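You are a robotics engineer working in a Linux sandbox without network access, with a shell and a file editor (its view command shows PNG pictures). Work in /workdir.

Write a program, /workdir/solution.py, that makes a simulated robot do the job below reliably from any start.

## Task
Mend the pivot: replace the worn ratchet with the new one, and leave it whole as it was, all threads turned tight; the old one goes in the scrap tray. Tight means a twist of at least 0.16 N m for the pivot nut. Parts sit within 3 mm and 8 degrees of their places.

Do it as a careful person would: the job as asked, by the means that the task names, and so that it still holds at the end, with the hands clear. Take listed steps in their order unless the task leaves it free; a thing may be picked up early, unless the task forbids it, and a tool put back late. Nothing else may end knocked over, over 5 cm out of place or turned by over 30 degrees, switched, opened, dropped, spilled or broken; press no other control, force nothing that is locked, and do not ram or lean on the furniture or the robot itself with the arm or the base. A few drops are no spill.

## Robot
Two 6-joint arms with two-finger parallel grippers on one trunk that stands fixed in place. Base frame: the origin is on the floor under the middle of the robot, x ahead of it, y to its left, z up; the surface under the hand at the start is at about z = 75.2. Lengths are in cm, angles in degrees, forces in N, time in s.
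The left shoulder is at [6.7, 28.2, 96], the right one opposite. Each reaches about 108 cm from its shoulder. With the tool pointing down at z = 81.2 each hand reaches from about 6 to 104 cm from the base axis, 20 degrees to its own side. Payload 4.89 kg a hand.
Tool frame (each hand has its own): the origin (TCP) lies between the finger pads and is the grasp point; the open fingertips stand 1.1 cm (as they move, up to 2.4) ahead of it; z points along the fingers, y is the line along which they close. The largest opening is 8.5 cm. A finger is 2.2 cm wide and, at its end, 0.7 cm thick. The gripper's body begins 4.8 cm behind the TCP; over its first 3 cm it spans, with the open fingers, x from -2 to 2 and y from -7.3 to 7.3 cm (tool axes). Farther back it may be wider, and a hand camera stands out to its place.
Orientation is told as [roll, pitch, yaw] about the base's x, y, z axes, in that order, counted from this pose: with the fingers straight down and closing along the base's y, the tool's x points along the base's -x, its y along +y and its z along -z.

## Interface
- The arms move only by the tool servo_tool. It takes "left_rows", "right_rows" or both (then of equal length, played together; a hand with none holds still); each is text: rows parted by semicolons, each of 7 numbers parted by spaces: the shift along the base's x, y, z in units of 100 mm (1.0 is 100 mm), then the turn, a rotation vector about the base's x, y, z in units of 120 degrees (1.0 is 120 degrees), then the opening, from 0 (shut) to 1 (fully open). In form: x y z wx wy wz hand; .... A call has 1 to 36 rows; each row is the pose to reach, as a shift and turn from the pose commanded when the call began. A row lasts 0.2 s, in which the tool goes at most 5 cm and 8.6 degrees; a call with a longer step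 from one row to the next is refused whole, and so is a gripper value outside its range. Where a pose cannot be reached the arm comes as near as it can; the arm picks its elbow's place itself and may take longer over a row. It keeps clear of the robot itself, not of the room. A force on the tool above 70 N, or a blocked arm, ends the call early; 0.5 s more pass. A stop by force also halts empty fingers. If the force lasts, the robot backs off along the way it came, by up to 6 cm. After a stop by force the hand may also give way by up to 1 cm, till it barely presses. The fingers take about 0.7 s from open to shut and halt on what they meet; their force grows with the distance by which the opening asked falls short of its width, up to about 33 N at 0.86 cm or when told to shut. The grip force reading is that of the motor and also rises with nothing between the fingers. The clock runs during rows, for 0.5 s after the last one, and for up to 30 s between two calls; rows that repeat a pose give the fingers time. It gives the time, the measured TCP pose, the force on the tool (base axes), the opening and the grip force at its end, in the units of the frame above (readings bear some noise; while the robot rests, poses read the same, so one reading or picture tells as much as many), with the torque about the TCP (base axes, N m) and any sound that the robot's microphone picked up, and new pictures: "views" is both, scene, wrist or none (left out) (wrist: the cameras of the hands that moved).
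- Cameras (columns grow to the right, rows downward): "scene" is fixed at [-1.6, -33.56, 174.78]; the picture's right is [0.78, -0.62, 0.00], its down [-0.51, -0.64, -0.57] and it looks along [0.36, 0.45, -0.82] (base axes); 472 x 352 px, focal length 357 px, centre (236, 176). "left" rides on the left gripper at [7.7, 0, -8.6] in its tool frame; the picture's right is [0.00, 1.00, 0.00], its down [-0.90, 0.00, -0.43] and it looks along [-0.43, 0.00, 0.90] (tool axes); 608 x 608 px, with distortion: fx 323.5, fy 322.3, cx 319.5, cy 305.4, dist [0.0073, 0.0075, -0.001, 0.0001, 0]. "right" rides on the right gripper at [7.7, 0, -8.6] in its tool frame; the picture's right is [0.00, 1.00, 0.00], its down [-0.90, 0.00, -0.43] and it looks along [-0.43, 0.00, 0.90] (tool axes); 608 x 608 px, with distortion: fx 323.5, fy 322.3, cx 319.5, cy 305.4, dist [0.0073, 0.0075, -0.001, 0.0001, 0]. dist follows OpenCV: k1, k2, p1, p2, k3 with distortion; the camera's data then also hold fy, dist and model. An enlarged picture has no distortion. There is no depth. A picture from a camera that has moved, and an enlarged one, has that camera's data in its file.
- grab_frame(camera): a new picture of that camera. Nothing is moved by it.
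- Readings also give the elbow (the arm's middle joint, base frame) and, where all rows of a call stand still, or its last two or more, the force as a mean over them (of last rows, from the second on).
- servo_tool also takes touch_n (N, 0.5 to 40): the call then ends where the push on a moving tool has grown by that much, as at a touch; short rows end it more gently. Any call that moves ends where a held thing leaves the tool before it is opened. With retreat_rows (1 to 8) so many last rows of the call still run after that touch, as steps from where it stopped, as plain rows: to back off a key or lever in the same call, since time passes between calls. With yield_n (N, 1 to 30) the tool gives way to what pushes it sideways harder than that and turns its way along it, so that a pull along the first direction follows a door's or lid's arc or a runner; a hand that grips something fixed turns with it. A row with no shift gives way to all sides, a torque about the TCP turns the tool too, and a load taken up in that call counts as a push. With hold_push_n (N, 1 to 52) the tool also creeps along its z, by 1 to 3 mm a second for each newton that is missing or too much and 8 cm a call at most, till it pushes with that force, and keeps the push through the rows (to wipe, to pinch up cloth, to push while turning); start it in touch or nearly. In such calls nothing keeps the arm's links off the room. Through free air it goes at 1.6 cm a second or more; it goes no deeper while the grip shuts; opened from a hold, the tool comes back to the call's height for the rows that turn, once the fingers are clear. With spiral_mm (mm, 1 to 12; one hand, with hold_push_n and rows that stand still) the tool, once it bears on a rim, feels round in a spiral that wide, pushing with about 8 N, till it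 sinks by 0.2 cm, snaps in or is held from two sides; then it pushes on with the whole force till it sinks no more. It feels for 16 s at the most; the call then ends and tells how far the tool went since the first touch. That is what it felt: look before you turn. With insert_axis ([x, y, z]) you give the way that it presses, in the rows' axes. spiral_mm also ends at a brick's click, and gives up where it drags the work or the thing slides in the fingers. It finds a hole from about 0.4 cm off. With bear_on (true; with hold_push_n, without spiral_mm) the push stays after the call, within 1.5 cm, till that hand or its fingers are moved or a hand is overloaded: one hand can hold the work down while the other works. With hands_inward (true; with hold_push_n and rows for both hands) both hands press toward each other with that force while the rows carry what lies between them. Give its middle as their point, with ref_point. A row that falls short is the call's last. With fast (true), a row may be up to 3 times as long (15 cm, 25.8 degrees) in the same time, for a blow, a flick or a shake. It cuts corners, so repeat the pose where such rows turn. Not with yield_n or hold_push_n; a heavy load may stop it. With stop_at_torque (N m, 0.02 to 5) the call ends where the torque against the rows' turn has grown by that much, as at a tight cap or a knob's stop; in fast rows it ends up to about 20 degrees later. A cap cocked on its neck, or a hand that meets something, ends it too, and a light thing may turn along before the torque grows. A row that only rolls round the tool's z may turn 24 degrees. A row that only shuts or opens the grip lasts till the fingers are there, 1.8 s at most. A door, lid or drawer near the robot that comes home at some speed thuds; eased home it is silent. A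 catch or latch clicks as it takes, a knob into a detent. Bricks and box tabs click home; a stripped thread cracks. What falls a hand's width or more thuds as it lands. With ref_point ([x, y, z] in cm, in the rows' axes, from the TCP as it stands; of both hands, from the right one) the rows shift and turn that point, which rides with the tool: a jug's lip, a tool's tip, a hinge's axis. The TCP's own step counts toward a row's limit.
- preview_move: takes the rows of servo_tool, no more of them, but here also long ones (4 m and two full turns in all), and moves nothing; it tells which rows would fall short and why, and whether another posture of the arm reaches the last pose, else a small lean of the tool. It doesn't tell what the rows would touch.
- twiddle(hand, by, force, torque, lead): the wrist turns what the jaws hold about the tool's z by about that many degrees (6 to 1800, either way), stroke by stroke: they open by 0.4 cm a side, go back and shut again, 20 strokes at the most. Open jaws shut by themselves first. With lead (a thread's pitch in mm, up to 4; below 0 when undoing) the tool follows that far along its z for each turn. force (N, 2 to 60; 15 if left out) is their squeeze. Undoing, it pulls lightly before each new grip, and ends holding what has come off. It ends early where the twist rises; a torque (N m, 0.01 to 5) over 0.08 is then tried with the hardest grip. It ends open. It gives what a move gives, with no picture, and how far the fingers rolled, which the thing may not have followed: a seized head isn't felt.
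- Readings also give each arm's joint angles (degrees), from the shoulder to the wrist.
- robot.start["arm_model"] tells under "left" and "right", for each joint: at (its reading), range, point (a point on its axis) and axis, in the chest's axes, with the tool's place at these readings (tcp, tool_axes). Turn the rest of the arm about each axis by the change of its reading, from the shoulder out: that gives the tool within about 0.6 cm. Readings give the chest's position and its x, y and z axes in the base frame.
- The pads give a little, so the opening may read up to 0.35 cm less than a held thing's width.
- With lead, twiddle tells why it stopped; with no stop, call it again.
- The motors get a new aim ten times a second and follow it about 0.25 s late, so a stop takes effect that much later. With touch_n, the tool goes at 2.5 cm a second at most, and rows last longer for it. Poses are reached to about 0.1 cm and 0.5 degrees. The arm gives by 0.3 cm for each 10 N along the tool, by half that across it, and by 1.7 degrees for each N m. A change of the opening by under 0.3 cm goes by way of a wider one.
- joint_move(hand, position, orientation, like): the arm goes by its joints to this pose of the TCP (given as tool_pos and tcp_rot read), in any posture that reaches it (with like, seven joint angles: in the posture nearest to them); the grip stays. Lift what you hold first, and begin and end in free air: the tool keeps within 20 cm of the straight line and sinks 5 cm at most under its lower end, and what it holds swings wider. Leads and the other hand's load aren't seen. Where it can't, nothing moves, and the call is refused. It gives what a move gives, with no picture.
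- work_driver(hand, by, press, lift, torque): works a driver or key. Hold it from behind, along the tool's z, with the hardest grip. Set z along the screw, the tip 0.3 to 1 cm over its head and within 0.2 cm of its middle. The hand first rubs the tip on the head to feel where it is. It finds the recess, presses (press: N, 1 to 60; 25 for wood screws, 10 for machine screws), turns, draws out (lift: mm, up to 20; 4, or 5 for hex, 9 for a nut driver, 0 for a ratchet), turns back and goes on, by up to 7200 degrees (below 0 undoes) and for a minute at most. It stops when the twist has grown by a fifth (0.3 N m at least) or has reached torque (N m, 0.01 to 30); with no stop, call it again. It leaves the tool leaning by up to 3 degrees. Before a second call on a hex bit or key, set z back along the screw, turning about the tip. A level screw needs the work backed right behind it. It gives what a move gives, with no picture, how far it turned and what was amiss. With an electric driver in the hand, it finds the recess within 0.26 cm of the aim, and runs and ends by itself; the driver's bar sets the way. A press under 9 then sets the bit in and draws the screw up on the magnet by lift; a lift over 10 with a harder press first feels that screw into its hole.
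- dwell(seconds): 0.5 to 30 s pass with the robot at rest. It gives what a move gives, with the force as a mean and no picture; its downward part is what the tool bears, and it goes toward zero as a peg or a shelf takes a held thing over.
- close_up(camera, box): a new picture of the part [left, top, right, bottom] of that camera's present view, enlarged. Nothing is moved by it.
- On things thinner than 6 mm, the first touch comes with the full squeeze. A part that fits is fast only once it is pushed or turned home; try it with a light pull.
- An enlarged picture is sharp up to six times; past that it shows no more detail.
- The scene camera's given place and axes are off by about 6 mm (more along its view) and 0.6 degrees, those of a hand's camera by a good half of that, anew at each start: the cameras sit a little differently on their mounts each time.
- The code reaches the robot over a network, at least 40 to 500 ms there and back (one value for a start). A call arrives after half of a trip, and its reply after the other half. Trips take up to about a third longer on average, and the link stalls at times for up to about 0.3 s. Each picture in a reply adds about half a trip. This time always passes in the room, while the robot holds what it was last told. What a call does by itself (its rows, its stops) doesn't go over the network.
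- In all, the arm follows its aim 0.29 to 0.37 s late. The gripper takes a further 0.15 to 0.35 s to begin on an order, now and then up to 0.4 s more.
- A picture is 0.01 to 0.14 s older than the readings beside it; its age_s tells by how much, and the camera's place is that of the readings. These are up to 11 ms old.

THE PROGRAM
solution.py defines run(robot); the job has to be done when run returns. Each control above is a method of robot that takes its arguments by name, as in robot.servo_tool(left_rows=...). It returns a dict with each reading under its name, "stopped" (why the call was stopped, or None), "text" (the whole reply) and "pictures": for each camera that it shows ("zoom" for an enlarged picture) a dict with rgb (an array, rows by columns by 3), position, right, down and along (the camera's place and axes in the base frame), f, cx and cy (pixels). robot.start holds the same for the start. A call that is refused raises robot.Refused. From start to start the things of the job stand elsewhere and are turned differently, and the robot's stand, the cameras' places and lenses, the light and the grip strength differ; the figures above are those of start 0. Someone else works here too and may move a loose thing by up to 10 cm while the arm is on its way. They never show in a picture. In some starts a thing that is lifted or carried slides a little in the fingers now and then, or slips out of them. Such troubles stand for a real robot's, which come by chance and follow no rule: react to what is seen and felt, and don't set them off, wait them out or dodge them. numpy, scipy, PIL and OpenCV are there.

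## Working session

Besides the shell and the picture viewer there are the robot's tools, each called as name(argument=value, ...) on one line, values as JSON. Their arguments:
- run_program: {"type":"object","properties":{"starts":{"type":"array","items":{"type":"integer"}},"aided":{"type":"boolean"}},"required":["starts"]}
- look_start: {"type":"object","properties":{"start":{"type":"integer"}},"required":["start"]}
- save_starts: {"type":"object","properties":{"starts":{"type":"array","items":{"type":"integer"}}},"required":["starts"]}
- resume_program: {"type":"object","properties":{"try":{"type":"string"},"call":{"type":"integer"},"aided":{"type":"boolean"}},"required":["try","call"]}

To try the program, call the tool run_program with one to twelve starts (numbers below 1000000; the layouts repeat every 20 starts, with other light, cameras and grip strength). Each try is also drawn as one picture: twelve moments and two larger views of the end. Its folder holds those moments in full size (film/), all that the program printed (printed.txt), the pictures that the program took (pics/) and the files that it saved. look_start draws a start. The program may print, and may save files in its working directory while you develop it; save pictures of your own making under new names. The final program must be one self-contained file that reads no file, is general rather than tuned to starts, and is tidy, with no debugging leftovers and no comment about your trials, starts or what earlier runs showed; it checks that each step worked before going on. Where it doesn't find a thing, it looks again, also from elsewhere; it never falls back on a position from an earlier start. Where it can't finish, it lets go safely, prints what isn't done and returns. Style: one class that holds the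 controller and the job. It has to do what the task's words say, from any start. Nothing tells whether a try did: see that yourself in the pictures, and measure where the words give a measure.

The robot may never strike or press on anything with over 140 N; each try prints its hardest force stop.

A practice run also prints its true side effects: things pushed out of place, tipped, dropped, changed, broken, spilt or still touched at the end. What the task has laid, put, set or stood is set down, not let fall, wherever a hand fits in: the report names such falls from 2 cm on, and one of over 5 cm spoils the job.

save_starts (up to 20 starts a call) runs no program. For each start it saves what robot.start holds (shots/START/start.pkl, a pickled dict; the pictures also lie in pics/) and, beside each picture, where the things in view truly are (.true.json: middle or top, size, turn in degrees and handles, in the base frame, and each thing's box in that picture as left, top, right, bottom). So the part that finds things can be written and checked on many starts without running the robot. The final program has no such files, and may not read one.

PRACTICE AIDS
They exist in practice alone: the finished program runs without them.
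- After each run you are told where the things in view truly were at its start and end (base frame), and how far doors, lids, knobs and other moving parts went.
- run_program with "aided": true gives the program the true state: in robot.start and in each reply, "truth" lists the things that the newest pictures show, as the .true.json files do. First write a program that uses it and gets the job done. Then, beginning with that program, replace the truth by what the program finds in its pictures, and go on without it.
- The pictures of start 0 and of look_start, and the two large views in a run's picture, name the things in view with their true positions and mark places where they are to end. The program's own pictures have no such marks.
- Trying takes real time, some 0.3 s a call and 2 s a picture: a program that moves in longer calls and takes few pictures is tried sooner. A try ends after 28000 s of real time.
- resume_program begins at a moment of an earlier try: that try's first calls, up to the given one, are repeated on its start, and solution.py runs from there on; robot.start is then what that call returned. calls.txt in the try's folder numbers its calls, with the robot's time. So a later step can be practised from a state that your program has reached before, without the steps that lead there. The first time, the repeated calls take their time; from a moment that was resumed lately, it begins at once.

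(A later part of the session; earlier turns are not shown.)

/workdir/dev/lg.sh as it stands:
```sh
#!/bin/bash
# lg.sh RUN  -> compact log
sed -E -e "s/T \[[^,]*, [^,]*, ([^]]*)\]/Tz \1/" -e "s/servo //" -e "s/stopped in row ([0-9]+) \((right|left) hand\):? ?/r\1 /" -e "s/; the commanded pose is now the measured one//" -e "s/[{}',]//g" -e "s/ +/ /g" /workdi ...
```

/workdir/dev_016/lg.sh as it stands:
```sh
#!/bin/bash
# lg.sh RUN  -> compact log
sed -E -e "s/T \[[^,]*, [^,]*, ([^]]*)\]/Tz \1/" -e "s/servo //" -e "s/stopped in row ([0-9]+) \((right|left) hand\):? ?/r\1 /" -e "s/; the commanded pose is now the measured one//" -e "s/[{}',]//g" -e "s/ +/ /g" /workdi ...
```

run_program(starts=[0,1,2,3,4,5,6,7,8,9,10,11], aided=true)

```text
start 0: the program ran to its end; ended at 671 s after 322 calls; force stops 0; side effects: none; picture: runs/017_start0/film.png
truly, at the start (base frame, cm): new ratchet middle [26.0, -14.0, 76.9], turned -90.0 degrees; visor carrier middle [42.9, 5.6, 104.7], turned -90.0 degrees; pivot cover middle [42.9, 4.4, 105.4], turned -90.0 degrees; pawl middle [42.9, 1.4, 103.6], turned -90.0 degrees; pivot nut middle [42.9, 4.5, 106.3], turned -90.0 degrees; worn ratchet middle [42.9, 4.4, 103.4], turned -90.0 degrees; scrap tray top [27.1, 19.8, 76.2], turned -90.0 degrees; green helmet middle [43.2, 4.2, 91.9], turned -90.0 degrees
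truly, at the end (base frame, cm): new ratchet middle [43.0, 4.1, 103.4], turned -87.0 degrees; visor carrier middle [42.9, 5.3, 104.7], turned -88.0 degrees; pivot cover middle [43.0, 4.1, 105.4], turned -85.0 degrees; pawl middle [43.0, 1.1, 103.5], turned -88.0 degrees; pivot nut middle [42.9, 4.1, 106.3], turned 42.0 degrees; worn ratchet middle [26.9, 19.8, 76.5], turned -176.0 degrees; scrap tray top [27.1, 19.8, 76.2], turned -90.0 degrees; divider middle [41.5, -39.7, 78.8], turned 0.0 degrees; green helmet middle [43.2, 4.2, 91.8], turned -88.0 degrees; green cloth middle [30.8, 38.4, 76.9]; pink cloth middle [46.1, 36.2, 76.4]
real 1580.0082426071167 clock 671.2 calls 322

start 1: the program ran to its end; ended at 860 s after 395 calls; force stops 0; side effects: none; picture: runs/017_start1/film.png
truly, at the start (base frame, cm): new ratchet middle [31.0, -19.0, 76.9], turned -90.0 degrees; visor carrier middle [47.9, 0.6, 104.7], turned -90.0 degrees; pivot cover middle [47.9, -0.6, 105.4], turned -90.0 degrees; pawl middle [47.9, -3.6, 103.6], turned -90.0 degrees; pivot nut middle [47.9, -0.5, 106.3], turned -90.0 degrees; worn ratchet middle [47.9, -0.6, 103.4], turned -90.0 degrees; scrap tray top [32.1, 14.8, 76.2], turned -90.0 degrees; green helmet middle [48.2, -0.8, 91.9], turned -90.0 degrees
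truly, at the end (base frame, cm): new ratchet middle [47.9, -0.7, 103.4], turned -85.0 degrees; visor carrier middle [47.9, 0.4, 104.7], turned -85.0 degrees; pivot cover middle [48.0, -0.8, 105.3], turned -74.0 degrees; pawl middle [48.2, -3.7, 103.5], turned -85.0 degrees; pivot nut middle [48.0, -0.8, 106.2], turned 67.0 degrees; worn ratchet middle [31.9, 14.8, 76.5], turned -163.0 degrees; scrap tray top [32.1, 14.8, 76.2], turned -90.0 degrees; green cloth middle [35.8, 33.4, 76.9]; green helmet middle [48.2, -0.7, 91.8], turned -85.0 degrees; divider middle [46.5, -44.7, 78.8], turned 0.0 degrees
Trying again: the damper ring does not go on the stud.
real 1945.0509808063507 clock 859.4 calls 395

start 2: the program ran to its end; ended at 640 s after 303 calls; force stops 0; side effects: none; picture: runs/017_start2/film.png
truly, at the start (base frame, cm): new ratchet middle [31.0, -29.0, 76.9], turned -90.0 degrees; visor carrier middle [47.9, -9.4, 104.7], turned -90.0 degrees; pivot cover middle [47.9, -10.6, 105.4], turned -90.0 degrees; pawl middle [47.9, -13.6, 103.6], turned -90.0 degrees; pivot nut middle [47.9, -10.5, 106.3], turned -90.0 degrees; worn ratchet middle [47.9, -10.6, 103.4], turned -90.0 degrees; scrap tray top [32.1, 4.8, 76.2], turned -90.0 degrees; green helmet middle [48.2, -10.8, 91.9], turned -90.0 degrees
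truly, at the end (base frame, cm): new ratchet middle [48.1, -10.5, 103.3], turned -86.0 degrees; damper ring middle [48.1, -10.5, 104.0], turned -64.0 degrees; visor carrier middle [48.1, -9.3, 104.6], turned -87.0 degrees; pivot cover middle [48.2, -10.4, 105.3], turned -78.0 degrees; pawl middle [48.2, -13.5, 103.5], turned -86.0 degrees; pivot nut middle [48.2, -10.5, 106.2], turned -172.0 degrees; worn ratchet middle [31.9, 4.7, 76.5], turned -174.0 degrees; scrap tray top [32.1, 4.8, 76.2], turned -90.0 degrees; green helmet middle [48.2, -10.7, 91.8], turned -86.0 degrees; green cloth middle [35.8, 23.4, 76.9]
Trying again: stopped in row 18 (right hand): the held thing left the tool; the commanded pose is now the meas
real 1407.8994286060333 clock 640.3 calls 303

start 3: the program ran to its end; ended at 798 s after 334 calls; force stops 0; side effects: none; picture: runs/017_start3/film.png
truly, at the start (base frame, cm): new ratchet middle [26.0, -19.0, 76.9], turned -90.0 degrees; visor carrier middle [42.9, 0.6, 104.7], turned -90.0 degrees; pivot cover middle [42.9, -0.6, 105.4], turned -90.0 degrees; pawl middle [42.9, -3.6, 103.6], turned -90.0 degrees; pivot nut middle [42.9, -0.5, 106.3], turned -90.0 degrees; worn ratchet middle [42.9, -0.6, 103.4], turned -90.0 degrees; scrap tray top [27.1, 14.8, 76.2], turned -90.0 degrees; green helmet middle [43.2, -0.8, 91.9], turned -90.0 degrees
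truly, at the end (base frame, cm): new ratchet middle [43.1, -0.9, 103.4], turned -90.0 degrees; visor carrier middle [43.1, 0.4, 104.7], turned -92.0 degrees; pivot cover middle [43.1, -0.8, 105.4], turned -90.0 degrees; pawl middle [42.9, -3.8, 103.5], turned -91.0 degrees; pivot nut middle [43.1, -0.9, 106.3], turned 85.0 degrees; worn ratchet middle [26.8, 14.9, 76.5], turned -179.0 degrees; scrap tray top [27.1, 14.8, 76.2], turned -90.0 degrees; green helmet middle [43.2, -0.9, 91.9], turned -91.0 degrees; green cloth middle [30.8, 33.4, 76.9]; divider middle [41.5, -44.7, 78.8], turned 0.0 degrees; pink cloth middle [46.1, 31.2, 76.4]
real 1733.7267916202545 clock 797.7 calls 334

start 4: the program ran to its end; ended at 522 s after 238 calls; force stops 0; side effects: pivot damper on the floor; picture: runs/017_start4/film.png
truly, at the start (base frame, cm): new ratchet middle [31.0, -14.0, 76.9], turned -90.0 degrees; visor carrier middle [47.9, 5.6, 104.7], turned -90.0 degrees; pivot cover middle [47.9, 4.4, 105.4], turned -90.0 degrees; pawl middle [47.9, 1.4, 103.6], turned -90.0 degrees; pivot nut middle [47.9, 4.5, 106.3], turned -90.0 degrees; worn ratchet middle [47.9, 4.4, 103.4], turned -90.0 degrees; scrap tray top [32.1, 19.8, 76.2], turned -90.0 degrees; green helmet middle [48.2, 4.2, 91.9], turned -90.0 degrees
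truly, at the end (base frame, cm): new ratchet middle [31.0, -14.0, 76.9], turned -90.0 degrees; damper ring middle [48.9, -71.8, 0.3], turned -68.0 degrees; visor carrier middle [41.1, -48.9, 75.3], turned 148.0 degrees; pivot cover middle [59.5, -46.1, 75.3], turned 169.0 degrees; pawl middle [47.9, 1.4, 103.6], turned -90.0 degrees; pivot nut middle [53.6, -33.3, 75.9], turned 81.0 degrees; worn ratchet middle [47.9, 4.4, 103.4], turned -90.0 degrees; scrap tray top [32.1, 19.8, 76.2], turned -90.0 degrees; green cloth middle [35.8, 38.4, 76.9]; pink cloth middle [51.1, 36.2, 76.4]; purple cloth middle [66.6, 38.4, 77.1]; scrap tray middle [32.1, 19.8, 77.2], turned -90.0 degrees; wax tin middle [50.5, 60.0, 75.8], turned -90.0 degrees; green helmet middle [48.2, 4.2, 91.9], turned -90.0 degrees; divider middle [46.5, -39.7, 78.8], turned 0.0 degrees
Trying again: stopped in row 24 (right hand): the held thing left the tool; the commanded pose is now the meas
Trying again: stopped in row 5 (right hand): the held thing left the tool; the commanded pose is now the measu
Trying again: the damper ring is nowhere to be seen.
Trying again: the damper ring is nowhere to be seen.
Trying again: the damper ring is nowhere to be seen.
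Trying again: the damper ring is nowhere to be seen.
EXC RuntimeError('the damper ring is nowhere to be seen')
real 1078.5082376003265 clock 521.6 calls 238

start 5: the program ran to its end; ended at 578 s after 294 calls; force stops 0; side effects: none; picture: runs/017_start5/film.png
truly, at the start (base frame, cm): new ratchet middle [31.0, -19.0, 76.9], turned -90.0 degrees; visor carrier middle [47.9, 0.6, 104.7], turned -90.0 degrees; pivot cover middle [47.9, -0.6, 105.4], turned -90.0 degrees; pawl middle [47.9, -3.6, 103.6], turned -90.0 degrees; pivot nut middle [47.9, -0.5, 106.3], turned -90.0 degrees; worn ratchet middle [47.9, -0.6, 103.4], turned -90.0 degrees; scrap tray top [32.1, 14.8, 76.2], turned -90.0 degrees; green helmet middle [48.2, -0.8, 91.9], turned -90.0 degrees
truly, at the end (base frame, cm): new ratchet middle [31.0, -19.0, 76.9], turned -90.0 degrees; damper ring middle [64.4, -56.5, 75.3], turned -177.0 degrees; visor carrier middle [50.1, -54.3, 75.3], turned -177.0 degrees; pivot cover middle [40.2, -53.5, 75.3], turned -171.0 degrees; pawl middle [48.0, -3.7, 103.5], turned -87.0 degrees; pivot nut middle [59.3, -49.7, 75.5], turned 22.0 degrees; scrap tray top [32.1, 14.8, 76.2], turned -90.0 degrees; divider middle [46.5, -44.7, 78.8], turned 0.0 degrees; divider stand middle [46.5, -44.7, 76.0], turned -90.0 degrees; green cloth middle [35.8, 33.4, 76.9]; cloth caddy middle [52.0, -33.2, 77.0], turned -90.0 degrees
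Trying again: stopped in row 8 (left hand): the held thing left the tool; the commanded pose is now the measur
Trying again: the worn ratchet is nowhere to be seen.
Trying again: the worn ratchet is nowhere to be seen.
Trying again: the worn ratchet is nowhere to be seen.
Trying again: the worn ratchet is nowhere to be seen.
EXC RuntimeError('the worn ratchet is nowhere to be seen')
real 1201.0901820659637 clock 576.7 calls 294

start 6: the program ran to its end; ended at 719 s after 318 calls; force stops 0; side effects: none; picture: runs/017_start6/film.png
truly, at the start (base frame, cm): new ratchet middle [31.0, -29.0, 76.9], turned -90.0 degrees; visor carrier middle [47.9, -9.4, 104.7], turned -90.0 degrees; pivot cover middle [47.9, -10.6, 105.4], turned -90.0 degrees; pawl middle [47.9, -13.6, 103.6], turned -90.0 degrees; pivot nut middle [47.9, -10.5, 106.3], turned -90.0 degrees; worn ratchet middle [47.9, -10.6, 103.4], turned -90.0 degrees; scrap tray top [32.1, 4.8, 76.2], turned -90.0 degrees; green helmet middle [48.2, -10.8, 91.9], turned -90.0 degrees
truly, at the end (base frame, cm): new ratchet middle [47.9, -10.7, 103.4], turned -91.0 degrees; damper ring middle [48.0, -10.7, 104.1], turned -91.0 degrees; visor carrier middle [48.0, -9.4, 104.7], turned -92.0 degrees; pivot cover middle [48.1, -10.7, 105.4], turned -92.0 degrees; pawl middle [47.9, -13.7, 103.5], turned -91.0 degrees; pivot nut middle [48.0, -10.7, 106.3], turned 124.0 degrees; worn ratchet middle [32.0, 4.8, 76.5], turned 180.0 degrees; scrap tray top [32.1, 4.8, 76.2], turned -90.0 degrees; green helmet middle [48.2, -10.8, 91.9], turned -91.0 degrees; green cloth middle [35.8, 23.4, 76.9]
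Trying again: the visor carrier is not where it was.
real 1573.8263449668884 clock 718.7 calls 318

start 7: the program ran to its end; ended at 689 s after 310 calls; force stops 0; side effects: none; picture: runs/017_start7/film.png
truly, at the start (base frame, cm): new ratchet middle [26.0, -19.0, 76.9], turned -90.0 degrees; visor carrier middle [42.9, 0.6, 104.7], turned -90.0 degrees; pivot cover middle [42.9, -0.6, 105.4], turned -90.0 degrees; pawl middle [42.9, -3.6, 103.6], turned -90.0 degrees; pivot nut middle [42.9, -0.5, 106.3], turned -90.0 degrees; worn ratchet middle [42.9, -0.6, 103.4], turned -90.0 degrees; scrap tray top [27.1, 14.8, 76.2], turned -90.0 degrees; green helmet middle [43.2, -0.8, 91.9], turned -90.0 degrees
truly, at the end (base frame, cm): new ratchet middle [42.9, -0.6, 103.4], turned -104.0 degrees; visor carrier middle [43.0, 0.6, 104.7], turned -89.0 degrees; pivot cover middle [43.0, -0.5, 105.4], turned -87.0 degrees; pawl middle [43.0, -3.6, 103.6], turned -88.0 degrees; pivot nut middle [43.0, -0.6, 106.3], turned 95.0 degrees; worn ratchet middle [27.0, 14.8, 76.5], turned -179.0 degrees; scrap tray top [27.1, 14.8, 76.2], turned -90.0 degrees; green helmet middle [43.2, -0.8, 91.8], turned -88.0 degrees; green cloth middle [30.8, 33.4, 76.9]; divider middle [41.5, -44.7, 78.8], turned 0.0 degrees; pink cloth middle [46.1, 31.2, 76.4]
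real 1495.506844997406 clock 688.4 calls 310

start 8: the program ran to its end; ended at 725 s after 328 calls; force stops 0; side effects: none; picture: runs/017_start8/film.png
truly, at the start (base frame, cm): new ratchet middle [31.0, -14.0, 76.9], turned -90.0 degrees; visor carrier middle [47.9, 5.6, 104.7], turned -90.0 degrees; pivot cover middle [47.9, 4.4, 105.4], turned -90.0 degrees; pawl middle [47.9, 1.4, 103.6], turned -90.0 degrees; pivot nut middle [47.9, 4.5, 106.3], turned -90.0 degrees; worn ratchet middle [47.9, 4.4, 103.4], turned -90.0 degrees; scrap tray top [32.1, 19.8, 76.2], turned -90.0 degrees; green helmet middle [48.2, 4.2, 91.9], turned -90.0 degrees
truly, at the end (base frame, cm): new ratchet middle [48.1, 3.3, 103.4], turned -105.0 degrees; visor carrier middle [48.3, 4.5, 104.7], turned -97.0 degrees; pivot cover middle [48.1, 3.2, 105.3], turned -109.0 degrees; pawl middle [47.8, 0.4, 103.3], turned -96.0 degrees; pivot nut middle [48.2, 3.1, 106.2], turned 86.0 degrees; worn ratchet middle [32.0, 19.9, 76.5], turned 178.0 degrees; scrap tray top [32.1, 19.8, 76.2], turned -90.0 degrees; green cloth middle [35.8, 38.4, 76.9]; divider middle [46.5, -39.7, 78.8], turned 0.0 degrees; green helmet middle [48.2, 4.1, 91.8], turned -96.0 degrees
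real 1538.2169346809387 clock 724.9 calls 328

start 9: the program ran to its end; ended at 507 s after 232 calls; force stops 2, the hardest at 86 N; side effects: pivot damper is still touched; picture: runs/017_start9/film.png
truly, at the start (base frame, cm): new ratchet middle [31.0, -19.0, 76.9], turned -90.0 degrees; visor carrier middle [47.9, 0.6, 104.7], turned -90.0 degrees; pivot cover middle [47.9, -0.6, 105.4], turned -90.0 degrees; pawl middle [47.9, -3.6, 103.6], turned -90.0 degrees; pivot nut middle [47.9, -0.5, 106.3], turned -90.0 degrees; worn ratchet middle [47.9, -0.6, 103.4], turned -90.0 degrees; scrap tray top [32.1, 14.8, 76.2], turned -90.0 degrees; green helmet middle [48.2, -0.8, 91.9], turned -90.0 degrees
truly, at the end (base frame, cm): new ratchet middle [47.9, -0.5, 103.4], turned -75.0 degrees; damper ring middle [53.8, -40.0, 75.7], turned -56.0 degrees; visor carrier middle [40.5, -51.7, 75.3], turned -156.0 degrees; pivot cover middle [61.5, -51.1, 75.3], turned -180.0 degrees; pawl middle [47.9, -3.6, 103.6], turned -90.0 degrees; worn ratchet middle [32.1, 14.7, 76.5], turned -179.0 degrees; scrap tray top [32.1, 14.8, 76.2], turned -90.0 degrees; cloth caddy middle [52.0, -33.5, 77.0], turned -90.0 degrees; divider middle [46.5, -44.7, 78.8], turned 0.0 degrees; green helmet middle [48.2, -0.8, 91.9], turned -90.0 degrees; cradle board middle [45.0, -1.0, 77.6], turned -90.0 degrees; green cloth middle [35.8, 33.4, 76.9]; pivot leaflet middle [74.5, -1.0, 89.0], turned -90.0 degrees
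Trying again: stopped in row 18 (right hand): the held thing left the tool; the commanded pose is now the meas
Trying again: stopped in row 19 (right hand): the held thing left the tool; the commanded pose is now the meas
Trying again: the right hand does not reach its goal.
Trying again: the damper ring is not where it was.
Trying again: stopped in row 3 (right hand): the force on the tool passed its limit at 86 N (the readings are 
Trying again: the damper ring is not where it was.
Trying again: stopped in row 3 (right hand): the force on the tool passed its limit at 82 N (the readings are 
EXC RuntimeError('the right hand does not reach its goal')
real 1014.643073797226 clock 506.7 calls 232

start 10: the program ran to its end; ended at 702 s after 319 calls; force stops 0; side effects: none; picture: runs/017_start10/film.png
truly, at the start (base frame, cm): new ratchet middle [31.0, -14.0, 76.9], turned -90.0 degrees; visor carrier middle [47.9, 5.6, 104.7], turned -90.0 degrees; pivot cover middle [47.9, 4.4, 105.4], turned -90.0 degrees; pawl middle [47.9, 1.4, 103.6], turned -90.0 degrees; pivot nut middle [47.9, 4.5, 106.3], turned -90.0 degrees; worn ratchet middle [47.9, 4.4, 103.4], turned -90.0 degrees; scrap tray top [32.1, 19.8, 76.2], turned -90.0 degrees; green helmet middle [48.2, 4.2, 91.9], turned -90.0 degrees
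truly, at the end (base frame, cm): new ratchet middle [47.9, 4.4, 103.4], turned -88.0 degrees; visor carrier middle [47.9, 5.5, 104.7], turned -90.0 degrees; pivot cover middle [47.9, 4.3, 105.4], turned -90.0 degrees; pawl middle [47.9, 1.3, 103.6], turned -90.0 degrees; pivot nut middle [47.9, 4.3, 106.3], turned 93.0 degrees; worn ratchet middle [32.1, 19.8, 76.5], turned -179.0 degrees; scrap tray top [32.1, 19.8, 76.2], turned -90.0 degrees; green cloth middle [35.8, 38.4, 76.9]; divider middle [46.5, -39.7, 78.8], turned 0.0 degrees; green helmet middle [48.2, 4.2, 91.9], turned -90.0 degrees
real 1593.8210394382477 clock 701.8 calls 319

start 11: the program ran to its end; ended at 695 s after 318 calls; force stops 0; side effects: none; picture: runs/017_start11/film.png
truly, at the start (base frame, cm): new ratchet middle [31.0, -19.0, 76.9], turned -90.0 degrees; visor carrier middle [47.9, 0.6, 104.7], turned -90.0 degrees; pivot cover middle [47.9, -0.6, 105.4], turned -90.0 degrees; pawl middle [47.9, -3.6, 103.6], turned -90.0 degrees; pivot nut middle [47.9, -0.5, 106.3], turned -90.0 degrees; worn ratchet middle [47.9, -0.6, 103.4], turned -90.0 degrees; scrap tray top [32.1, 14.8, 76.2], turned -90.0 degrees; green helmet middle [48.2, -0.8, 91.9], turned -90.0 degrees
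truly, at the end (base frame, cm): new ratchet middle [48.0, -1.1, 103.4], turned -93.0 degrees; visor carrier middle [48.1, 0.1, 104.7], turned -94.0 degrees; pivot cover middle [48.0, -1.2, 105.4], turned -95.0 degrees; pawl middle [47.8, -4.1, 103.5], turned -94.0 degrees; pivot nut middle [48.1, -1.2, 106.3], turned 83.0 degrees; worn ratchet middle [32.2, 14.9, 76.5], turned -179.0 degrees; scrap tray top [32.1, 14.8, 76.2], turned -90.0 degrees; green cloth middle [35.8, 33.4, 76.9]; green helmet middle [48.3, -0.9, 91.9], turned -94.0 degrees; divider middle [46.5, -44.7, 78.8], turned 0.0 degrees
real 1568.5587313175201 clock 694.5 calls 318
```

```bash
cd /workdir; for s in 2 4 5 9; do echo "=========== $s"; dev/lg.sh 017_start$s 170 | grep -B5 -A6 "STOP.*left the tool" | sed 's/ Tz [-0-9.]*//' ; done
```

```text
=========== 2
#105 t=219 r [48.27 -10.1 108.34] [1.2 1.4 89.9] F [-0.6 0.2 -0.2] o 4.33 g 0.1 
#106 t=222 r [48.23 -10.09 106.63] [1.2 1.5 89.9] F [0.2 -0.4 -0.1] o 4.35 g 0.0 touch_n: 4.0 
#107 t=224 r [48.23 -10.1 106.64] [1.5 1.2 90.3] F [0.3 -0.2 -0.1] o 3.19 g 41.4 
#108 t=227 r [48.2 -10.12 110.07] [1.5 1.3 90.3] F [-0.8 0.3 0.1] o 3.19 g 41.0 touch_n: 8.0 
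#109 t=228 r [48.2 -10.14 111.87] [1.5 1.2 90.3] F [0.1 0.1 0.4] o 3.19 g 40.4 
#110 t=232 r [54.56 -54.1 111.8] [0.5 0.1 16.7] F [-0.5 -0.4 -0.1] o 0.0 g 32.6 STOP r18 the held thing left the tool heard: thud
Trying again: r18 the held thing left the tool.
#111 t=233 r [54.57 -54.05 111.77] [0.6 0.2 16.9] F [0.0 -0.7 0.8] o 0.99 g 0.1 
#112 t=236 r [44.16 -46.21 111.76] [0.0 0.1 90.0] F [0.1 -1.5 -0.1] o 8.55 g 0.0 
 see v[114] visor carrier: match 0.88 support 0.85 [ 53.2 -43.999 75.27 ] hd 87.7 tilt [-0.1 0.1] (truth [53.2 -42.9 75.7] -92.0 0)
 plan visor carrier [ 5.015 -33.74 -27.802] right 65.6600501243795 0.0
== state114 real 599s stack [worn ratchet damper ring] held right: None left: None pivot [ 48.185 -10.259 103.072] hd 90.3 tilt [1.3 1.1]
=========== 4
#73 t=176 r [47.97 4.48 109.02] [-0.5 -1.1 -119.3] F [0.1 0.2 -1.1] o 2.39 g 38.1 
#74 t=181 r [47.94 4.48 109.11] [0.6 -1.1 -164.4] F [0.6 0.4 0.0] o 2.39 g 39.1 stop_at_torque: 0.2 
#75 t=183 r [47.95 4.47 109.58] [0.6 -1.1 -164.4] F [-0.1 -0.4 0.3] o 2.39 g 38.5 touch_n: 3.0 
#76 t=184 r [47.95 4.47 109.58] [0.6 -1.1 -164.4] F [0.9 -0.5 -0.9] o 2.39 g 39.1 
#77 t=186 r [47.93 4.47 110.4] [0.6 -1.1 -164.4] F [0.4 -0.6 -0.2] o 2.39 g 38.0 touch_n: 8.0 
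#78 t=192 r [54.47 -40.27 111.75] [0.1 -0.1 33.7] F [-1.0 0.4 1.0] o 0.0 g 29.3 STOP r24 the held thing left the tool heard: thud
Trying again: r24 the held thing left the tool.
#79 t=193 r [54.51 -40.3 111.68] [0.1 -0.1 33.9] F [-0.6 0.2 0.6] o 0.99 g 0.2 
#80 t=196 r [62.02 -51.59 111.81] [0.4 -0.1 90.3] F [0.2 0.7 0.1] o 8.48 g 0.0 
 see v[82] pivot nut: match 0.95 support 0.80 [ 53.534 -33.004 74.899] hd 0.0 tilt [-1. 2.] (truth [53.6 -33.3 75.9] 81.0 0)
 plan pivot nut [ 5.636 -37.456 -28.212] right 90.24988131954632 0.0
== state082 real 560s stack [worn ratchet damper ring visor carrier pivot cover] held right: None left: None pivot [ 47.897 4.451 103.111] hd 90.2 tilt [1. 0.8]
--
#122 t=295 r [47.97 4.43 110.18] [0.9 0.6 90.2] F [0.1 -0.4 1.1] o 2.62 g 39.0 touch_n: 8.0 
#123 t=296 r [47.92 4.51 111.86] [0.9 0.6 90.2] F [-0.3 0.0 0.2] o 2.62 g 38.8 
#124 t=301 r [55.86 -49.72 111.93] [0.0 0.3 0.2] F [0.2 -0.3 0.2] o 2.43 g 38.6 
 parking damper ring [ 1.527 -53.603 -27.25 ] 0.0
#126 t=303 r [49.26 -49.24 111.89] [0.0 0.2 0.2] F [-0.6 0.6 -0.4] o 2.43 g 38.9 
#127 t=305 r [49.34 -49.1 102.58] [0.0 0.3 0.2] F [-0.9 0.8 1.8] o 0.0 g 31.3 STOP r5 the held thing left the tool heard: thud
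Trying again: r5 the held thing left the tool.
#128 t=306 r [49.42 -49.24 102.51] [0.2 0.6 0.2] F [-1.4 -0.2 0.2] o 1.01 g 0.1 heard: thud
#129 t=308 r [49.27 -49.18 111.93] [0.1 0.5 0.2] F [0.6 -0.6 0.8] o 1.01 g 0.0 
#130 t=312 r [39.91 -51.74 111.98] [0.2 0.1 90.0] F [-0.1 0.3 0.1] o 8.49 g 0.1 
#132 t=316 r [61.87 -51.69 111.93] [0.3 0.1 89.9] F [-0.1 0.7 0.2] o 8.51 g 0.1 
#134 t=319 r [43.86 -31.67 111.86] [0.1 0.2 89.9] F [-1.3 -0.2 -0.3] o 8.5 g 0.0 
=========== 5
#146 t=304 l [47.77 -0.61 107.06] [0.9 1.2 89.6] F [-0.7 0.8 0.3] o 5.12 g 0.1 
#147 t=306 l [47.76 -0.56 105.42] [1.6 1.2 89.6] F [0.6 -1.0 0.6] o 5.12 g 0.0 touch_n: 4.0 
#148 t=308 l [47.81 -0.55 105.46] [1.5 1.2 89.2] F [1.5 0.7 0.2] o 3.98 g 41.5 
#149 t=312 l [47.99 -0.46 110.04] [1.6 1.2 89.2] F [0.0 0.6 -1.1] o 3.98 g 41.6 touch_n: 8.0 
#150 t=313 l [48.03 -0.48 111.93] [1.5 1.2 89.2] F [0.3 0.8 -1.1] o 3.98 g 41.7 
#151 t=315 l [41.82 6.66 112.06] [0.5 0.7 50.9] F [0.1 -0.5 0.5] o 0.02 g 33.8 STOP r8 the held thing left the tool heard: thud thud
Trying again: r8 the held thing left the tool.
#152 t=316 l [41.82 6.65 112.01] [0.4 0.7 51.0] F [1.1 -0.4 -0.2] o 0.99 g 0.1 
#153 t=319 l [35.88 31.71 119.82] [-0.2 0.1 0.2] F [0.1 0.2 0.3] o 0.99 g 0.1 
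#154 t=322 r [47.8 0.92 111.79] [0.0 0.3 89.7] F [-0.8 -0.9 -0.5] o 7.04 g 0.1 
 see v[155] worn ratchet: match 0.33 support 0.41 [ 47.91 0.475 103.354] hd 89.4 tilt [ 1.7 -0.6] (truth [75.5 80.0 6.3] 6.0 0)
#156 t=326 r [36.08 -32.04 119.9] [0.3 0.2 0.1] F [0.2 0.4 0.7] o 7.04 g 0.0 
=========== 9
#74 t=171 r [48.05 -0.51 109.02] [-0.4 -1.4 -123.3] F [-1.3 0.6 0.5] o 2.39 g 40.9 
#75 t=175 r [48.01 -0.52 109.12] [0.6 -1.5 -168.4] F [0.2 0.3 -0.2] o 2.39 g 41.1 stop_at_torque: 0.2 
#76 t=177 r [47.99 -0.53 109.5] [0.6 -1.5 -168.4] F [0.0 -0.6 -0.6] o 2.39 g 40.9 touch_n: 3.0 
#77 t=178 r [47.99 -0.52 109.49] [0.6 -1.5 -168.4] F [-0.4 -0.1 -0.6] o 2.39 g 41.1 
#78 t=180 r [48.1 -0.47 110.38] [0.6 -1.5 -168.4] F [0.1 1.1 -0.1] o 2.39 g 40.8 touch_n: 8.0 
#79 t=184 r [52.46 -31.09 111.24] [0.2 -0.7 82.8] F [0.6 0.1 0.6] o 0.0 g 31.5 STOP r18 the held thing left the tool heard: thud thud
Trying again: r18 the held thing left the tool.
#80 t=185 r [52.47 -31.06 111.21] [0.2 -0.7 83.0] F [1.2 0.5 -0.6] o 1.03 g 0.1 
#81 t=187 r [53.95 -22.55 111.79] [0.0 0.1 90.4] F [0.7 0.1 -0.2] o 8.52 g 0.0 
 see v[83] pivot nut: match 0.53 support 0.38 [ 59.656 -19.042 75.603] hd -0.1 tilt [-2.7 -4.6] (truth [49.4 -14.5 76.3] 132.0 180)
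 see v[84] pivot nut: match 0.55 support 0.47 [ 52.135 -19.851 74.643] hd -0.0 tilt [-2.9 -0.3] (truth [49.4 -14.5 76.3] 132.0 180)
 plan pivot nut [ 4.289 -19.188 -28.435] right 89.53390593754915 12.0
--
#121 t=272 r [48.02 -0.49 107.77] [0.8 0.9 89.4] F [-1.2 0.5 -0.1] o 3.68 g 0.0 
#122 t=274 r [47.95 -0.52 106.21] [0.8 0.9 89.4] F [0.6 -0.2 0.2] o 3.68 g 0.0 touch_n: 4.0 
#123 t=276 r [47.96 -0.52 106.22] [0.8 0.9 89.4] F [0.1 -0.2 -0.1] o 2.59 g 40.8 
#124 t=279 r [48.04 -0.49 110.07] [0.8 0.9 89.4] F [-0.2 -0.3 0.3] o 2.59 g 41.0 touch_n: 8.0 
#125 t=280 r [47.98 -0.53 111.88] [0.8 0.9 89.4] F [-0.3 1.0 -0.3] o 2.59 g 40.8 
#126 t=285 r [55.2 -49.94 111.96] [0.5 -0.2 7.4] F [-0.3 0.4 0.2] o 0.0 g 33.5 STOP r19 the held thing left the tool heard: thud
Trying again: r19 the held thing left the tool.
#127 t=287 r [55.24 -49.94 111.86] [0.6 -0.1 7.6] F [-0.1 0.0 -0.3] o 1.03 g 0.1 
#128 t=290 r [61.98 -56.68 111.76] [0.0 -0.2 90.5] F [0.3 -0.3 0.9] o 8.5 g 0.0 
#130 t=293 r [39.91 -56.63 111.68] [0.1 0.0 90.4] F [-0.4 -1.2 -0.1] o 8.5 g 0.1 
#132 t=296 r [44.0 -36.5 111.68] [0.2 0.2 90.4] F [0.1 -0.2 -0.3] o 8.5 g 0.0 
 see v[134] damper ring: match 1.10 support 0.95 [ 53.724 -39.667 75.396] hd 0.0 tilt [-0.2 0.2] (truth [53.7 -39.6 75.7] -56.0 0)
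```

```bash
cd /workdir; dev/lg.sh 017_start1 175 | sed -n '/step 8/,/step 9/p' | sed 's/ Tz [-0-9.]*//; s/ (truth/ (t/' | sed -n '8,62p'
```

```text
#188 t=436 r [40.02 -52.82 77.29] [0.1 -0.1 0.2] F [0.3 0.1 0.2] o 3.66 g 0.0 touch_n: 4.0 STOP r9 touch 
#189 t=438 r [40.0 -52.81 77.39] [-0.1 0.0 -0.3] F [-1.2 -1.8 6.7] o 2.41 g 39.0 
#190 t=440 r [40.02 -52.8 79.09] [0.0 0.0 -0.3] F [-0.3 -1.0 -0.2] o 2.41 g 38.6 touch_n: 8.0 
#191 t=443 r [40.06 -52.83 111.85] [0.0 0.0 -0.3] F [-1.0 -0.1 -1.0] o 2.41 g 38.8 
#192 t=448 r [47.62 4.04 112.21] [0.1 0.0 93.8] F [-0.9 -1.0 0.0] o 2.41 g 39.2 
 see v[193] stud and guide pin: match 0.76 support 0.82 [ 48.041 -0.595 103.061] hd 94.0 tilt [1.2 1. ] 
 see v[194] damper ring: match 0.54 support 0.65 [ 47.666 4.518 109.919] hd 94.0 tilt [ 0.5 -3.5] in tool [ 0.498 0.006 -2.302] hd 0.2 tilt [-3.6 -0.1] (t [47.6 4.0 110.8]
#195 t=452 r [48.14 -0.94 110.32] [1.0 1.2 93.9] F [0.1 -0.8 -0.3] o 2.41 g 38.2 
#196 t=453 r [48.14 -0.94 109.58] [1.2 0.7 93.9] F [0.7 -0.4 0.6] o 2.41 g 39.2 
#197 t=456 r [48.01 -0.99 108.35] [1.2 0.7 93.9] F [-0.7 0.5 -0.1] o 2.41 g 38.5 touch_n: 3.0 STOP r11 touch 
#198 t=458 r [48.01 -0.99 108.35] [1.2 0.7 93.9] F [-0.2 -0.7 0.0] o 2.41 g 38.4 touch_n: 5.0 STOP r4 touch 
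#199 t=459 r [48.14 -0.95 108.45] [1.2 0.7 93.9] F [-0.7 -0.2 0.4] o 2.41 g 38.3 
#200 t=460 r [48.13 -0.96 108.54] [1.2 0.7 96.3] F [-0.2 -0.4 0.2] o 2.41 g 38.7 
#201 t=462 r [48.03 -0.96 108.35] [1.2 0.7 96.2] F [0.7 -0.5 -0.5] o 2.41 g 38.3 touch_n: 4.0 STOP r5 touch 
#202 t=463 r [48.02 -0.97 108.58] [1.2 0.7 96.2] F [0.2 0.2 -0.3] o 2.41 g 38.7 
#203 t=465 r [48.02 -0.97 108.57] [1.2 0.7 91.7] F [0.3 -0.8 -0.1] o 2.41 g 39.2 
#204 t=466 r [48.01 -0.96 108.33] [1.2 0.7 91.7] F [-0.2 0.7 0.7] o 2.41 g 38.6 touch_n: 4.0 STOP r4 touch 
#205 t=468 r [48.04 -0.98 108.57] [1.2 0.7 91.7] F [0.1 1.5 0.1] o 2.41 g 38.8 
#206 t=469 r [48.04 -0.98 108.56] [1.2 0.7 98.8] F [0.5 0.1 -0.2] o 2.41 g 38.9 
#207 t=471 r [48.01 -1.0 108.35] [1.2 0.7 98.7] F [0.8 -0.2 0.1] o 2.41 g 38.9 touch_n: 4.0 STOP r5 touch 
#208 t=472 r [48.01 -0.98 108.52] [1.2 0.7 98.7] F [-0.2 0.1 0.2] o 2.41 g 38.9 
#209 t=473 r [48.03 -0.98 108.51] [1.0 1.2 88.7] F [-0.9 1.5 -0.2] o 2.41 g 38.5 
#210 t=475 r [48.04 -1.02 108.35] [1.0 1.2 88.8] F [-0.2 0.0 0.6] o 2.41 g 38.2 touch_n: 4.0 STOP r4 touch 
#211 t=477 r [48.08 -1.0 110.14] [1.0 1.2 88.8] F [-0.4 0.2 -0.5] o 2.41 g 39.5 touch_n: 8.0 
#212 t=478 r [47.99 -0.95 111.96] [1.1 1.2 88.8] F [2.3 0.2 -0.3] o 2.41 g 38.4 
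#213 t=480 r [47.69 3.97 112.24] [-0.1 -0.2 94.1] F [-0.8 -0.5 -0.1] o 2.41 g 38.8 
 see v[214] stud and guide pin: match 0.78 support 0.82 [ 48.064 -0.59 103.06 ] hd 94.0 tilt [1.2 1. ] 
 see v[215] damper ring: match 0.70 support 0.72 [ 47.762 4.277 110.205] hd 94.3 tilt [-0. -1.8] in tool [ 0.285 0.007 -2.059] hd 0.3 tilt [-1.5 0.1] (t [47.7 4.0 110.8] -
#216 t=483 r [48.18 -0.74 109.99] [1.3 0.7 94.2] F [-0.2 -0.3 0.0] o 2.41 g 38.7 
#217 t=485 r [48.06 -0.74 109.22] [1.3 0.9 94.2] F [-0.5 -0.4 0.2] o 2.41 g 39.0 
#218 t=488 r [48.06 -0.84 108.34] [1.3 0.9 94.2] F [0.0 -0.6 0.7] o 2.41 g 39.3 touch_n: 3.0 STOP r10 touch 
#219 t=489 r [48.06 -0.84 108.34] [1.3 0.9 94.2] F [0.5 -0.2 0.8] o 2.41 g 38.9 touch_n: 5.0 STOP r4 touch 
#220 t=490 r [48.06 -0.82 108.53] [1.3 0.9 94.2] F [-0.6 -0.4 -0.4] o 2.41 g 38.7 
#221 t=491 r [48.07 -0.82 108.52] [1.3 0.9 96.4] F [0.0 0.3 0.6] o 2.41 g 38.9 
#222 t=493 r [48.06 -0.83 108.32] [1.3 0.9 96.4] F [0.5 -0.2 0.8] o 2.41 g 38.4 touch_n: 4.0 STOP r5 touch 
#223 t=494 r [48.05 -0.83 108.53] [1.3 0.9 96.4] F [-0.1 0.9 0.3] o 2.41 g 38.9 
#224 t=496 r [48.05 -0.83 108.52] [1.3 0.9 91.6] F [-0.2 -0.1 0.1] o 2.41 g 38.8 
#225 t=497 r [48.04 -0.83 108.33] [1.3 0.9 91.7] F [-0.3 0.0 -0.2] o 2.41 g 38.2 touch_n: 4.0 STOP r5 touch 
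#226 t=498 r [48.06 -0.82 108.58] [1.3 0.9 91.7] F [-0.2 -0.3 0.7] o 2.41 g 39.0 
#227 t=500 r [48.04 -0.85 108.43] [1.3 1.0 98.9] F [-0.4 0.8 0.2] o 2.41 g 39.3 
#228 t=502 r [48.04 -0.81 108.34] [1.3 0.9 98.8] F [-0.3 -1.0 0.5] o 2.41 g 39.2 touch_n: 4.0 STOP r4 touch 
#229 t=503 r [48.04 -0.84 108.54] [1.3 0.9 98.8] F [0.7 -0.3 0.2] o 2.41 g 38.9 
#230 t=504 r [48.03 -0.83 108.53] [1.3 0.9 88.8] F [-0.9 0.2 -0.3] o 2.41 g 38.1 
#231 t=506 r [48.06 -0.82 108.33] [1.3 1.0 88.9] F [0.6 0.3 0.3] o 2.41 g 38.2 touch_n: 4.0 STOP r6 touch 
#232 t=508 r [48.04 -0.83 109.91] [1.3 0.9 88.9] F [0.4 0.0 0.0] o 2.41 g 38.9 touch_n: 8.0 
#233 t=509 r [48.15 -0.8 111.82] [1.3 1.0 88.9] F [-0.3 -0.1 -0.1] o 2.41 g 39.0 
#234 t=510 r [47.42 3.88 112.22] [-0.2 0.0 93.8] F [-0.5 -0.3 -0.5] o 2.41 g 38.9 
 see v[235] stud and guide pin: match 0.76 support 0.83 [ 48.053 -0.591 103.06 ] hd 94.0 tilt [1.2 1. ] 
 see v[236] damper ring: match 0.72 support 0.83 [ 47.53 4.015 110.363] hd 94.1 tilt [-0.2 0.4] in tool [ 0.105 0.011 -1.853] hd 0.3 tilt [0.4 0.1] (t [47.4 3.9 110.8] -64
#237 t=514 r [48.03 -0.61 109.77] [1.3 0.7 94.3] F [-0.4 0.7 -1.0] o 2.41 g 38.6 
#238 t=515 r [48.1 -0.65 108.99] [1.3 0.7 94.4] F [-0.3 0.0 -0.3] o 2.41 g 38.8 
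#239 t=518 r [48.1 -0.63 108.28] [1.4 0.7 94.3] F [0.1 0.5 0.6] o 2.41 g 38.8 touch_n: 3.0 STOP r9 touch 
#240 t=523 r [48.08 -0.62 106.1] [1.4 0.7 94.3] F [-0.8 0.6 0.5] o 2.41 g 39.1 touch_n: 5.0 STOP r22 touch 
#241 t=524 r [48.07 -0.63 106.32] [1.3 0.7 94.4] F [-0.5 0.1 0.4] o 2.41 g 39.1 
#242 t=526 r [48.07 -0.64 106.31] [1.4 0.6 96.6] F [-0.5 2.3 -0.5] o 2.41 g 38.8 
```

```bash
cd /workdir; for s in 0 1 2 3 6 7 8 10 11; do echo "--- $s: grip $(grep -m1 -o "o 2.[34][0-9]* g [0-9.]*" runs/017_start$s/log.txt) | $(grep -E "twist|felt" runs/017_start$s/log.txt | awk '{printf "%s ", $2}')"; grep "== state" runs/017_start$s/log.txt | sed -E 's/.*pivot \[ *([-0-9.]+) +([-0-9.]+) +[-0-9.]+ *\] hd ([-0-9.]+).*/\1,\2,\3/' | tr '\n' ' '; echo; grep fitted runs/017_start$s/log.txt | sed -E 's/ *fitted [a-z]+ //; s/seat //' | tr -s ' ' | tr '\n' ';'; echo; done
```

```text
--- 0: grip o 2.39 g 33.3 | -0.149 0.318 0.116 0.182 0.225 -0.02 
42.878,4.344,89.4 42.799,4.335,89.4 42.799,4.335,89.4 42.799,4.335,89.4 42.782,4.237,89.4 42.815,4.408,89.4 42.813,4.372,89.4 42.769,4.375,89.4 42.853,4.362,89.4 42.758,4.147,93.1 42.742,4.123,93.1 42.751,4.094,93.0 42.701,4.119,93.0 42.823,3.895,93.0 
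ratchet 0.0 [-0.024 0.018 0.021];ring 0.7 [-0.059 0.024 0.675];carrier 1.3 [-0.061 0.009 1.259];cover 2.0 [0.018 0.048 1.978];nut 2.7 [-0.085 -0.043 3.342];
--- 1: grip o 2.41 g 38.7 | -0.261 -0.05 0.101 0.115 0.178 0.321 -0.039 
47.92,-0.485,90.2 47.94,-0.591,90.3 47.94,-0.591,90.3 47.94,-0.591,90.3 47.929,-0.601,90.3 48.104,-0.545,90.3 48.086,-0.529,90.3 48.071,-0.521,90.3 48.026,-0.305,90.3 48.052,-0.52,93.9 47.987,-0.562,94.2 48.092,-0.623,94.2 48.124,-0.545,94.2 48.003,-0.856,94.2 
ratchet 0.0 [ 0.079 -0.01 0.001];ring 0.7 [-0.006 0.037 0.632];carrier 1.3 [ 0.038 -0.033 1.257];cover 2.0 [-0.009 -0.056 1.974];nut 2.7 [-0.05 -0.03 3.279];
--- 2: grip o 2.41 g 40.5 | 0.203 0.402 0.075 0.172 0.269 -0.084 
47.897,-10.541,90.2 47.881,-10.604,90.3 47.881,-10.604,90.3 47.881,-10.604,90.3 47.892,-10.63,90.3 48.174,-10.28,90.3 48.185,-10.259,90.3 48.187,-10.263,90.3 48.066,-10.115,90.3 48.149,-10.455,94.2 48.12,-10.345,94.2 48.131,-10.496,94.2 48.082,-10.408,94.2 48.11,-10.543,94.2 
ratchet 0.0 [ 0.006 -0.066 -0.052];ring 0.7 [ 0.039 -0.024 0.656];carrier 1.3 [ 0.027 -0.03 1.246];cover 2.0 [ 0.054 -0.033 1.921];nut 2.7 [-0.119 0.025 3.138];
--- 3: grip o 2.39 g 29.6 | 0.034 0.293 0.085 0.146 0.22 0.284 -0.012 
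42.881,-0.459,89.0 42.939,-0.517,89.0 42.939,-0.517,89.0 42.939,-0.517,89.0 42.95,-0.61,89.0 42.998,-0.465,89.0 43.041,-0.469,89.0 43.,-0.457,89.0 43.023,-0.318,89.0 43.037,-0.614,90.1 43.052,-0.524,90.1 43.029,-0.532,90.1 42.957,-0.578,90.1 43.123,-0.859,90.1 
ratchet 0.0 [-0.057 -0.065 0.144];ring 0.7 [ 0.094 -0.04 0.768];carrier 1.3 [ 0.009 -0.003 1.262];cover 2.0 [-0.028 0.079 1.994];nut 2.7 [-0.125 -0.008 3.341];
--- 6: grip o 2.4 g 31.6 | 0.11 0.149 0.092 0.144 0.246 -0.031 
47.884,-10.686,90.2 47.816,-10.656,90.3 47.816,-10.656,90.3 47.816,-10.656,90.3 47.796,-10.639,90.3 47.895,-10.627,90.3 47.893,-10.657,90.3 47.816,-10.622,90.3 48.002,-10.566,90.3 47.752,-10.714,90.0 47.805,-10.631,90.1 47.797,-10.628,89.9 47.84,-10.555,89.9 47.925,-10.834,89.9 
ratchet 0.0 [-0.089 0.019 0.032];ring 0.7 [0.044 0.017 0.704];carrier 1.3 [0.008 0.028 1.257];cover 2.0 [ 0.11 -0.001 1.955];nut 2.7 [-0.016 -0.1 3.407];
--- 7: grip o 2.39 g 36.0 | -0.043 0.601 0.086 0.177 0.227 -0.018 
42.841,-0.468,88.7 42.908,-0.549,90.7 42.908,-0.549,90.7 42.908,-0.549,90.7 42.903,-0.648,90.7 42.933,-0.449,90.7 42.928,-0.45,90.7 42.961,-0.443,90.7 42.997,-0.295,90.7 42.932,-0.478,91.6 42.948,-0.451,91.6 43.021,-0.539,91.5 42.984,-0.427,91.5 42.996,-0.616,91.5 
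ratchet 0.0 [0.046 0.01 0.031];ring 0.7 [ 0.024 -0.001 0.646];carrier 1.3 [-0.007 -0.05 1.231];cover 2.0 [ 0.039 -0.033 1.954];nut 2.7 [-0.087 -0.005 3.27 ];
--- 8: grip o 2.41 g 33.6 | -0.004 0.076 0.111 0.184 0.241 -0.02 
47.753,4.329,90.2 47.738,4.445,90.3 47.738,4.445,90.3 47.738,4.445,90.3 47.731,4.401,90.3 48.026,4.029,90.3 48.038,4.023,90.3 47.973,4.052,90.3 48.038,4.072,90.3 48.021,3.988,89.7 48.063,3.949,89.8 48.088,3.995,89.7 48.092,3.917,89.7 48.048,3.716,89.7 
ratchet 0.0 [-0.036 0.02 0.194];ring 0.7 [-0.023 -0.027 0.736];carrier 1.3 [0.052 0.002 1.343];cover 2.0 [ 0.045 -0.022 1.955];nut 2.7 [-0.046 -0.029 3.33 ];
--- 10: grip o 2.41 g 41.3 | 0.063 0.741 0.1 0.18 0.231 -0.017 
47.83,4.489,89.5 47.917,4.484,89.5 47.917,4.484,89.5 47.917,4.484,89.5 47.911,4.483,89.5 47.941,4.362,89.5 47.855,4.359,89.5 47.829,4.398,89.5 47.885,4.516,89.5 47.817,4.443,90.3 47.817,4.459,90.4 47.847,4.353,90.3 47.841,4.473,90.3 47.9,4.353,90.3 
ratchet 0.0 [0.037 0.057 0.074];ring 0.7 [-0.005 0.058 0.706];carrier 1.3 [-0.058 0.031 1.261];cover 2.0 [0.033 0.049 2.009];nut 2.7 [ 0.024 -0.004 3.191];
--- 11: grip o 2.4 g 38.7 | -0.197 0.273 0.068 0.133 0.195 0.29 -0.003 
47.918,-0.668,89.2 47.826,-0.592,89.2 47.826,-0.592,89.2 47.826,-0.592,89.2 47.806,-0.625,89.2 47.885,-0.662,89.2 47.881,-0.68,89.2 47.894,-0.686,89.2 48.035,-0.614,89.2 47.903,-0.864,88.4 48.058,-0.907,88.5 47.946,-0.96,88.4 47.919,-0.944,88.4 47.979,-1.002,88.4 
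ratchet 0.0 [0.008 0.055 0.067];ring 0.7 [-0.006 -0.062 0.719];carrier 1.3 [-0.011 0.005 1.203];cover 2.0 [-0.029 0.009 2.015];nut 2.7 [-0.115 0.061 3.274];
```

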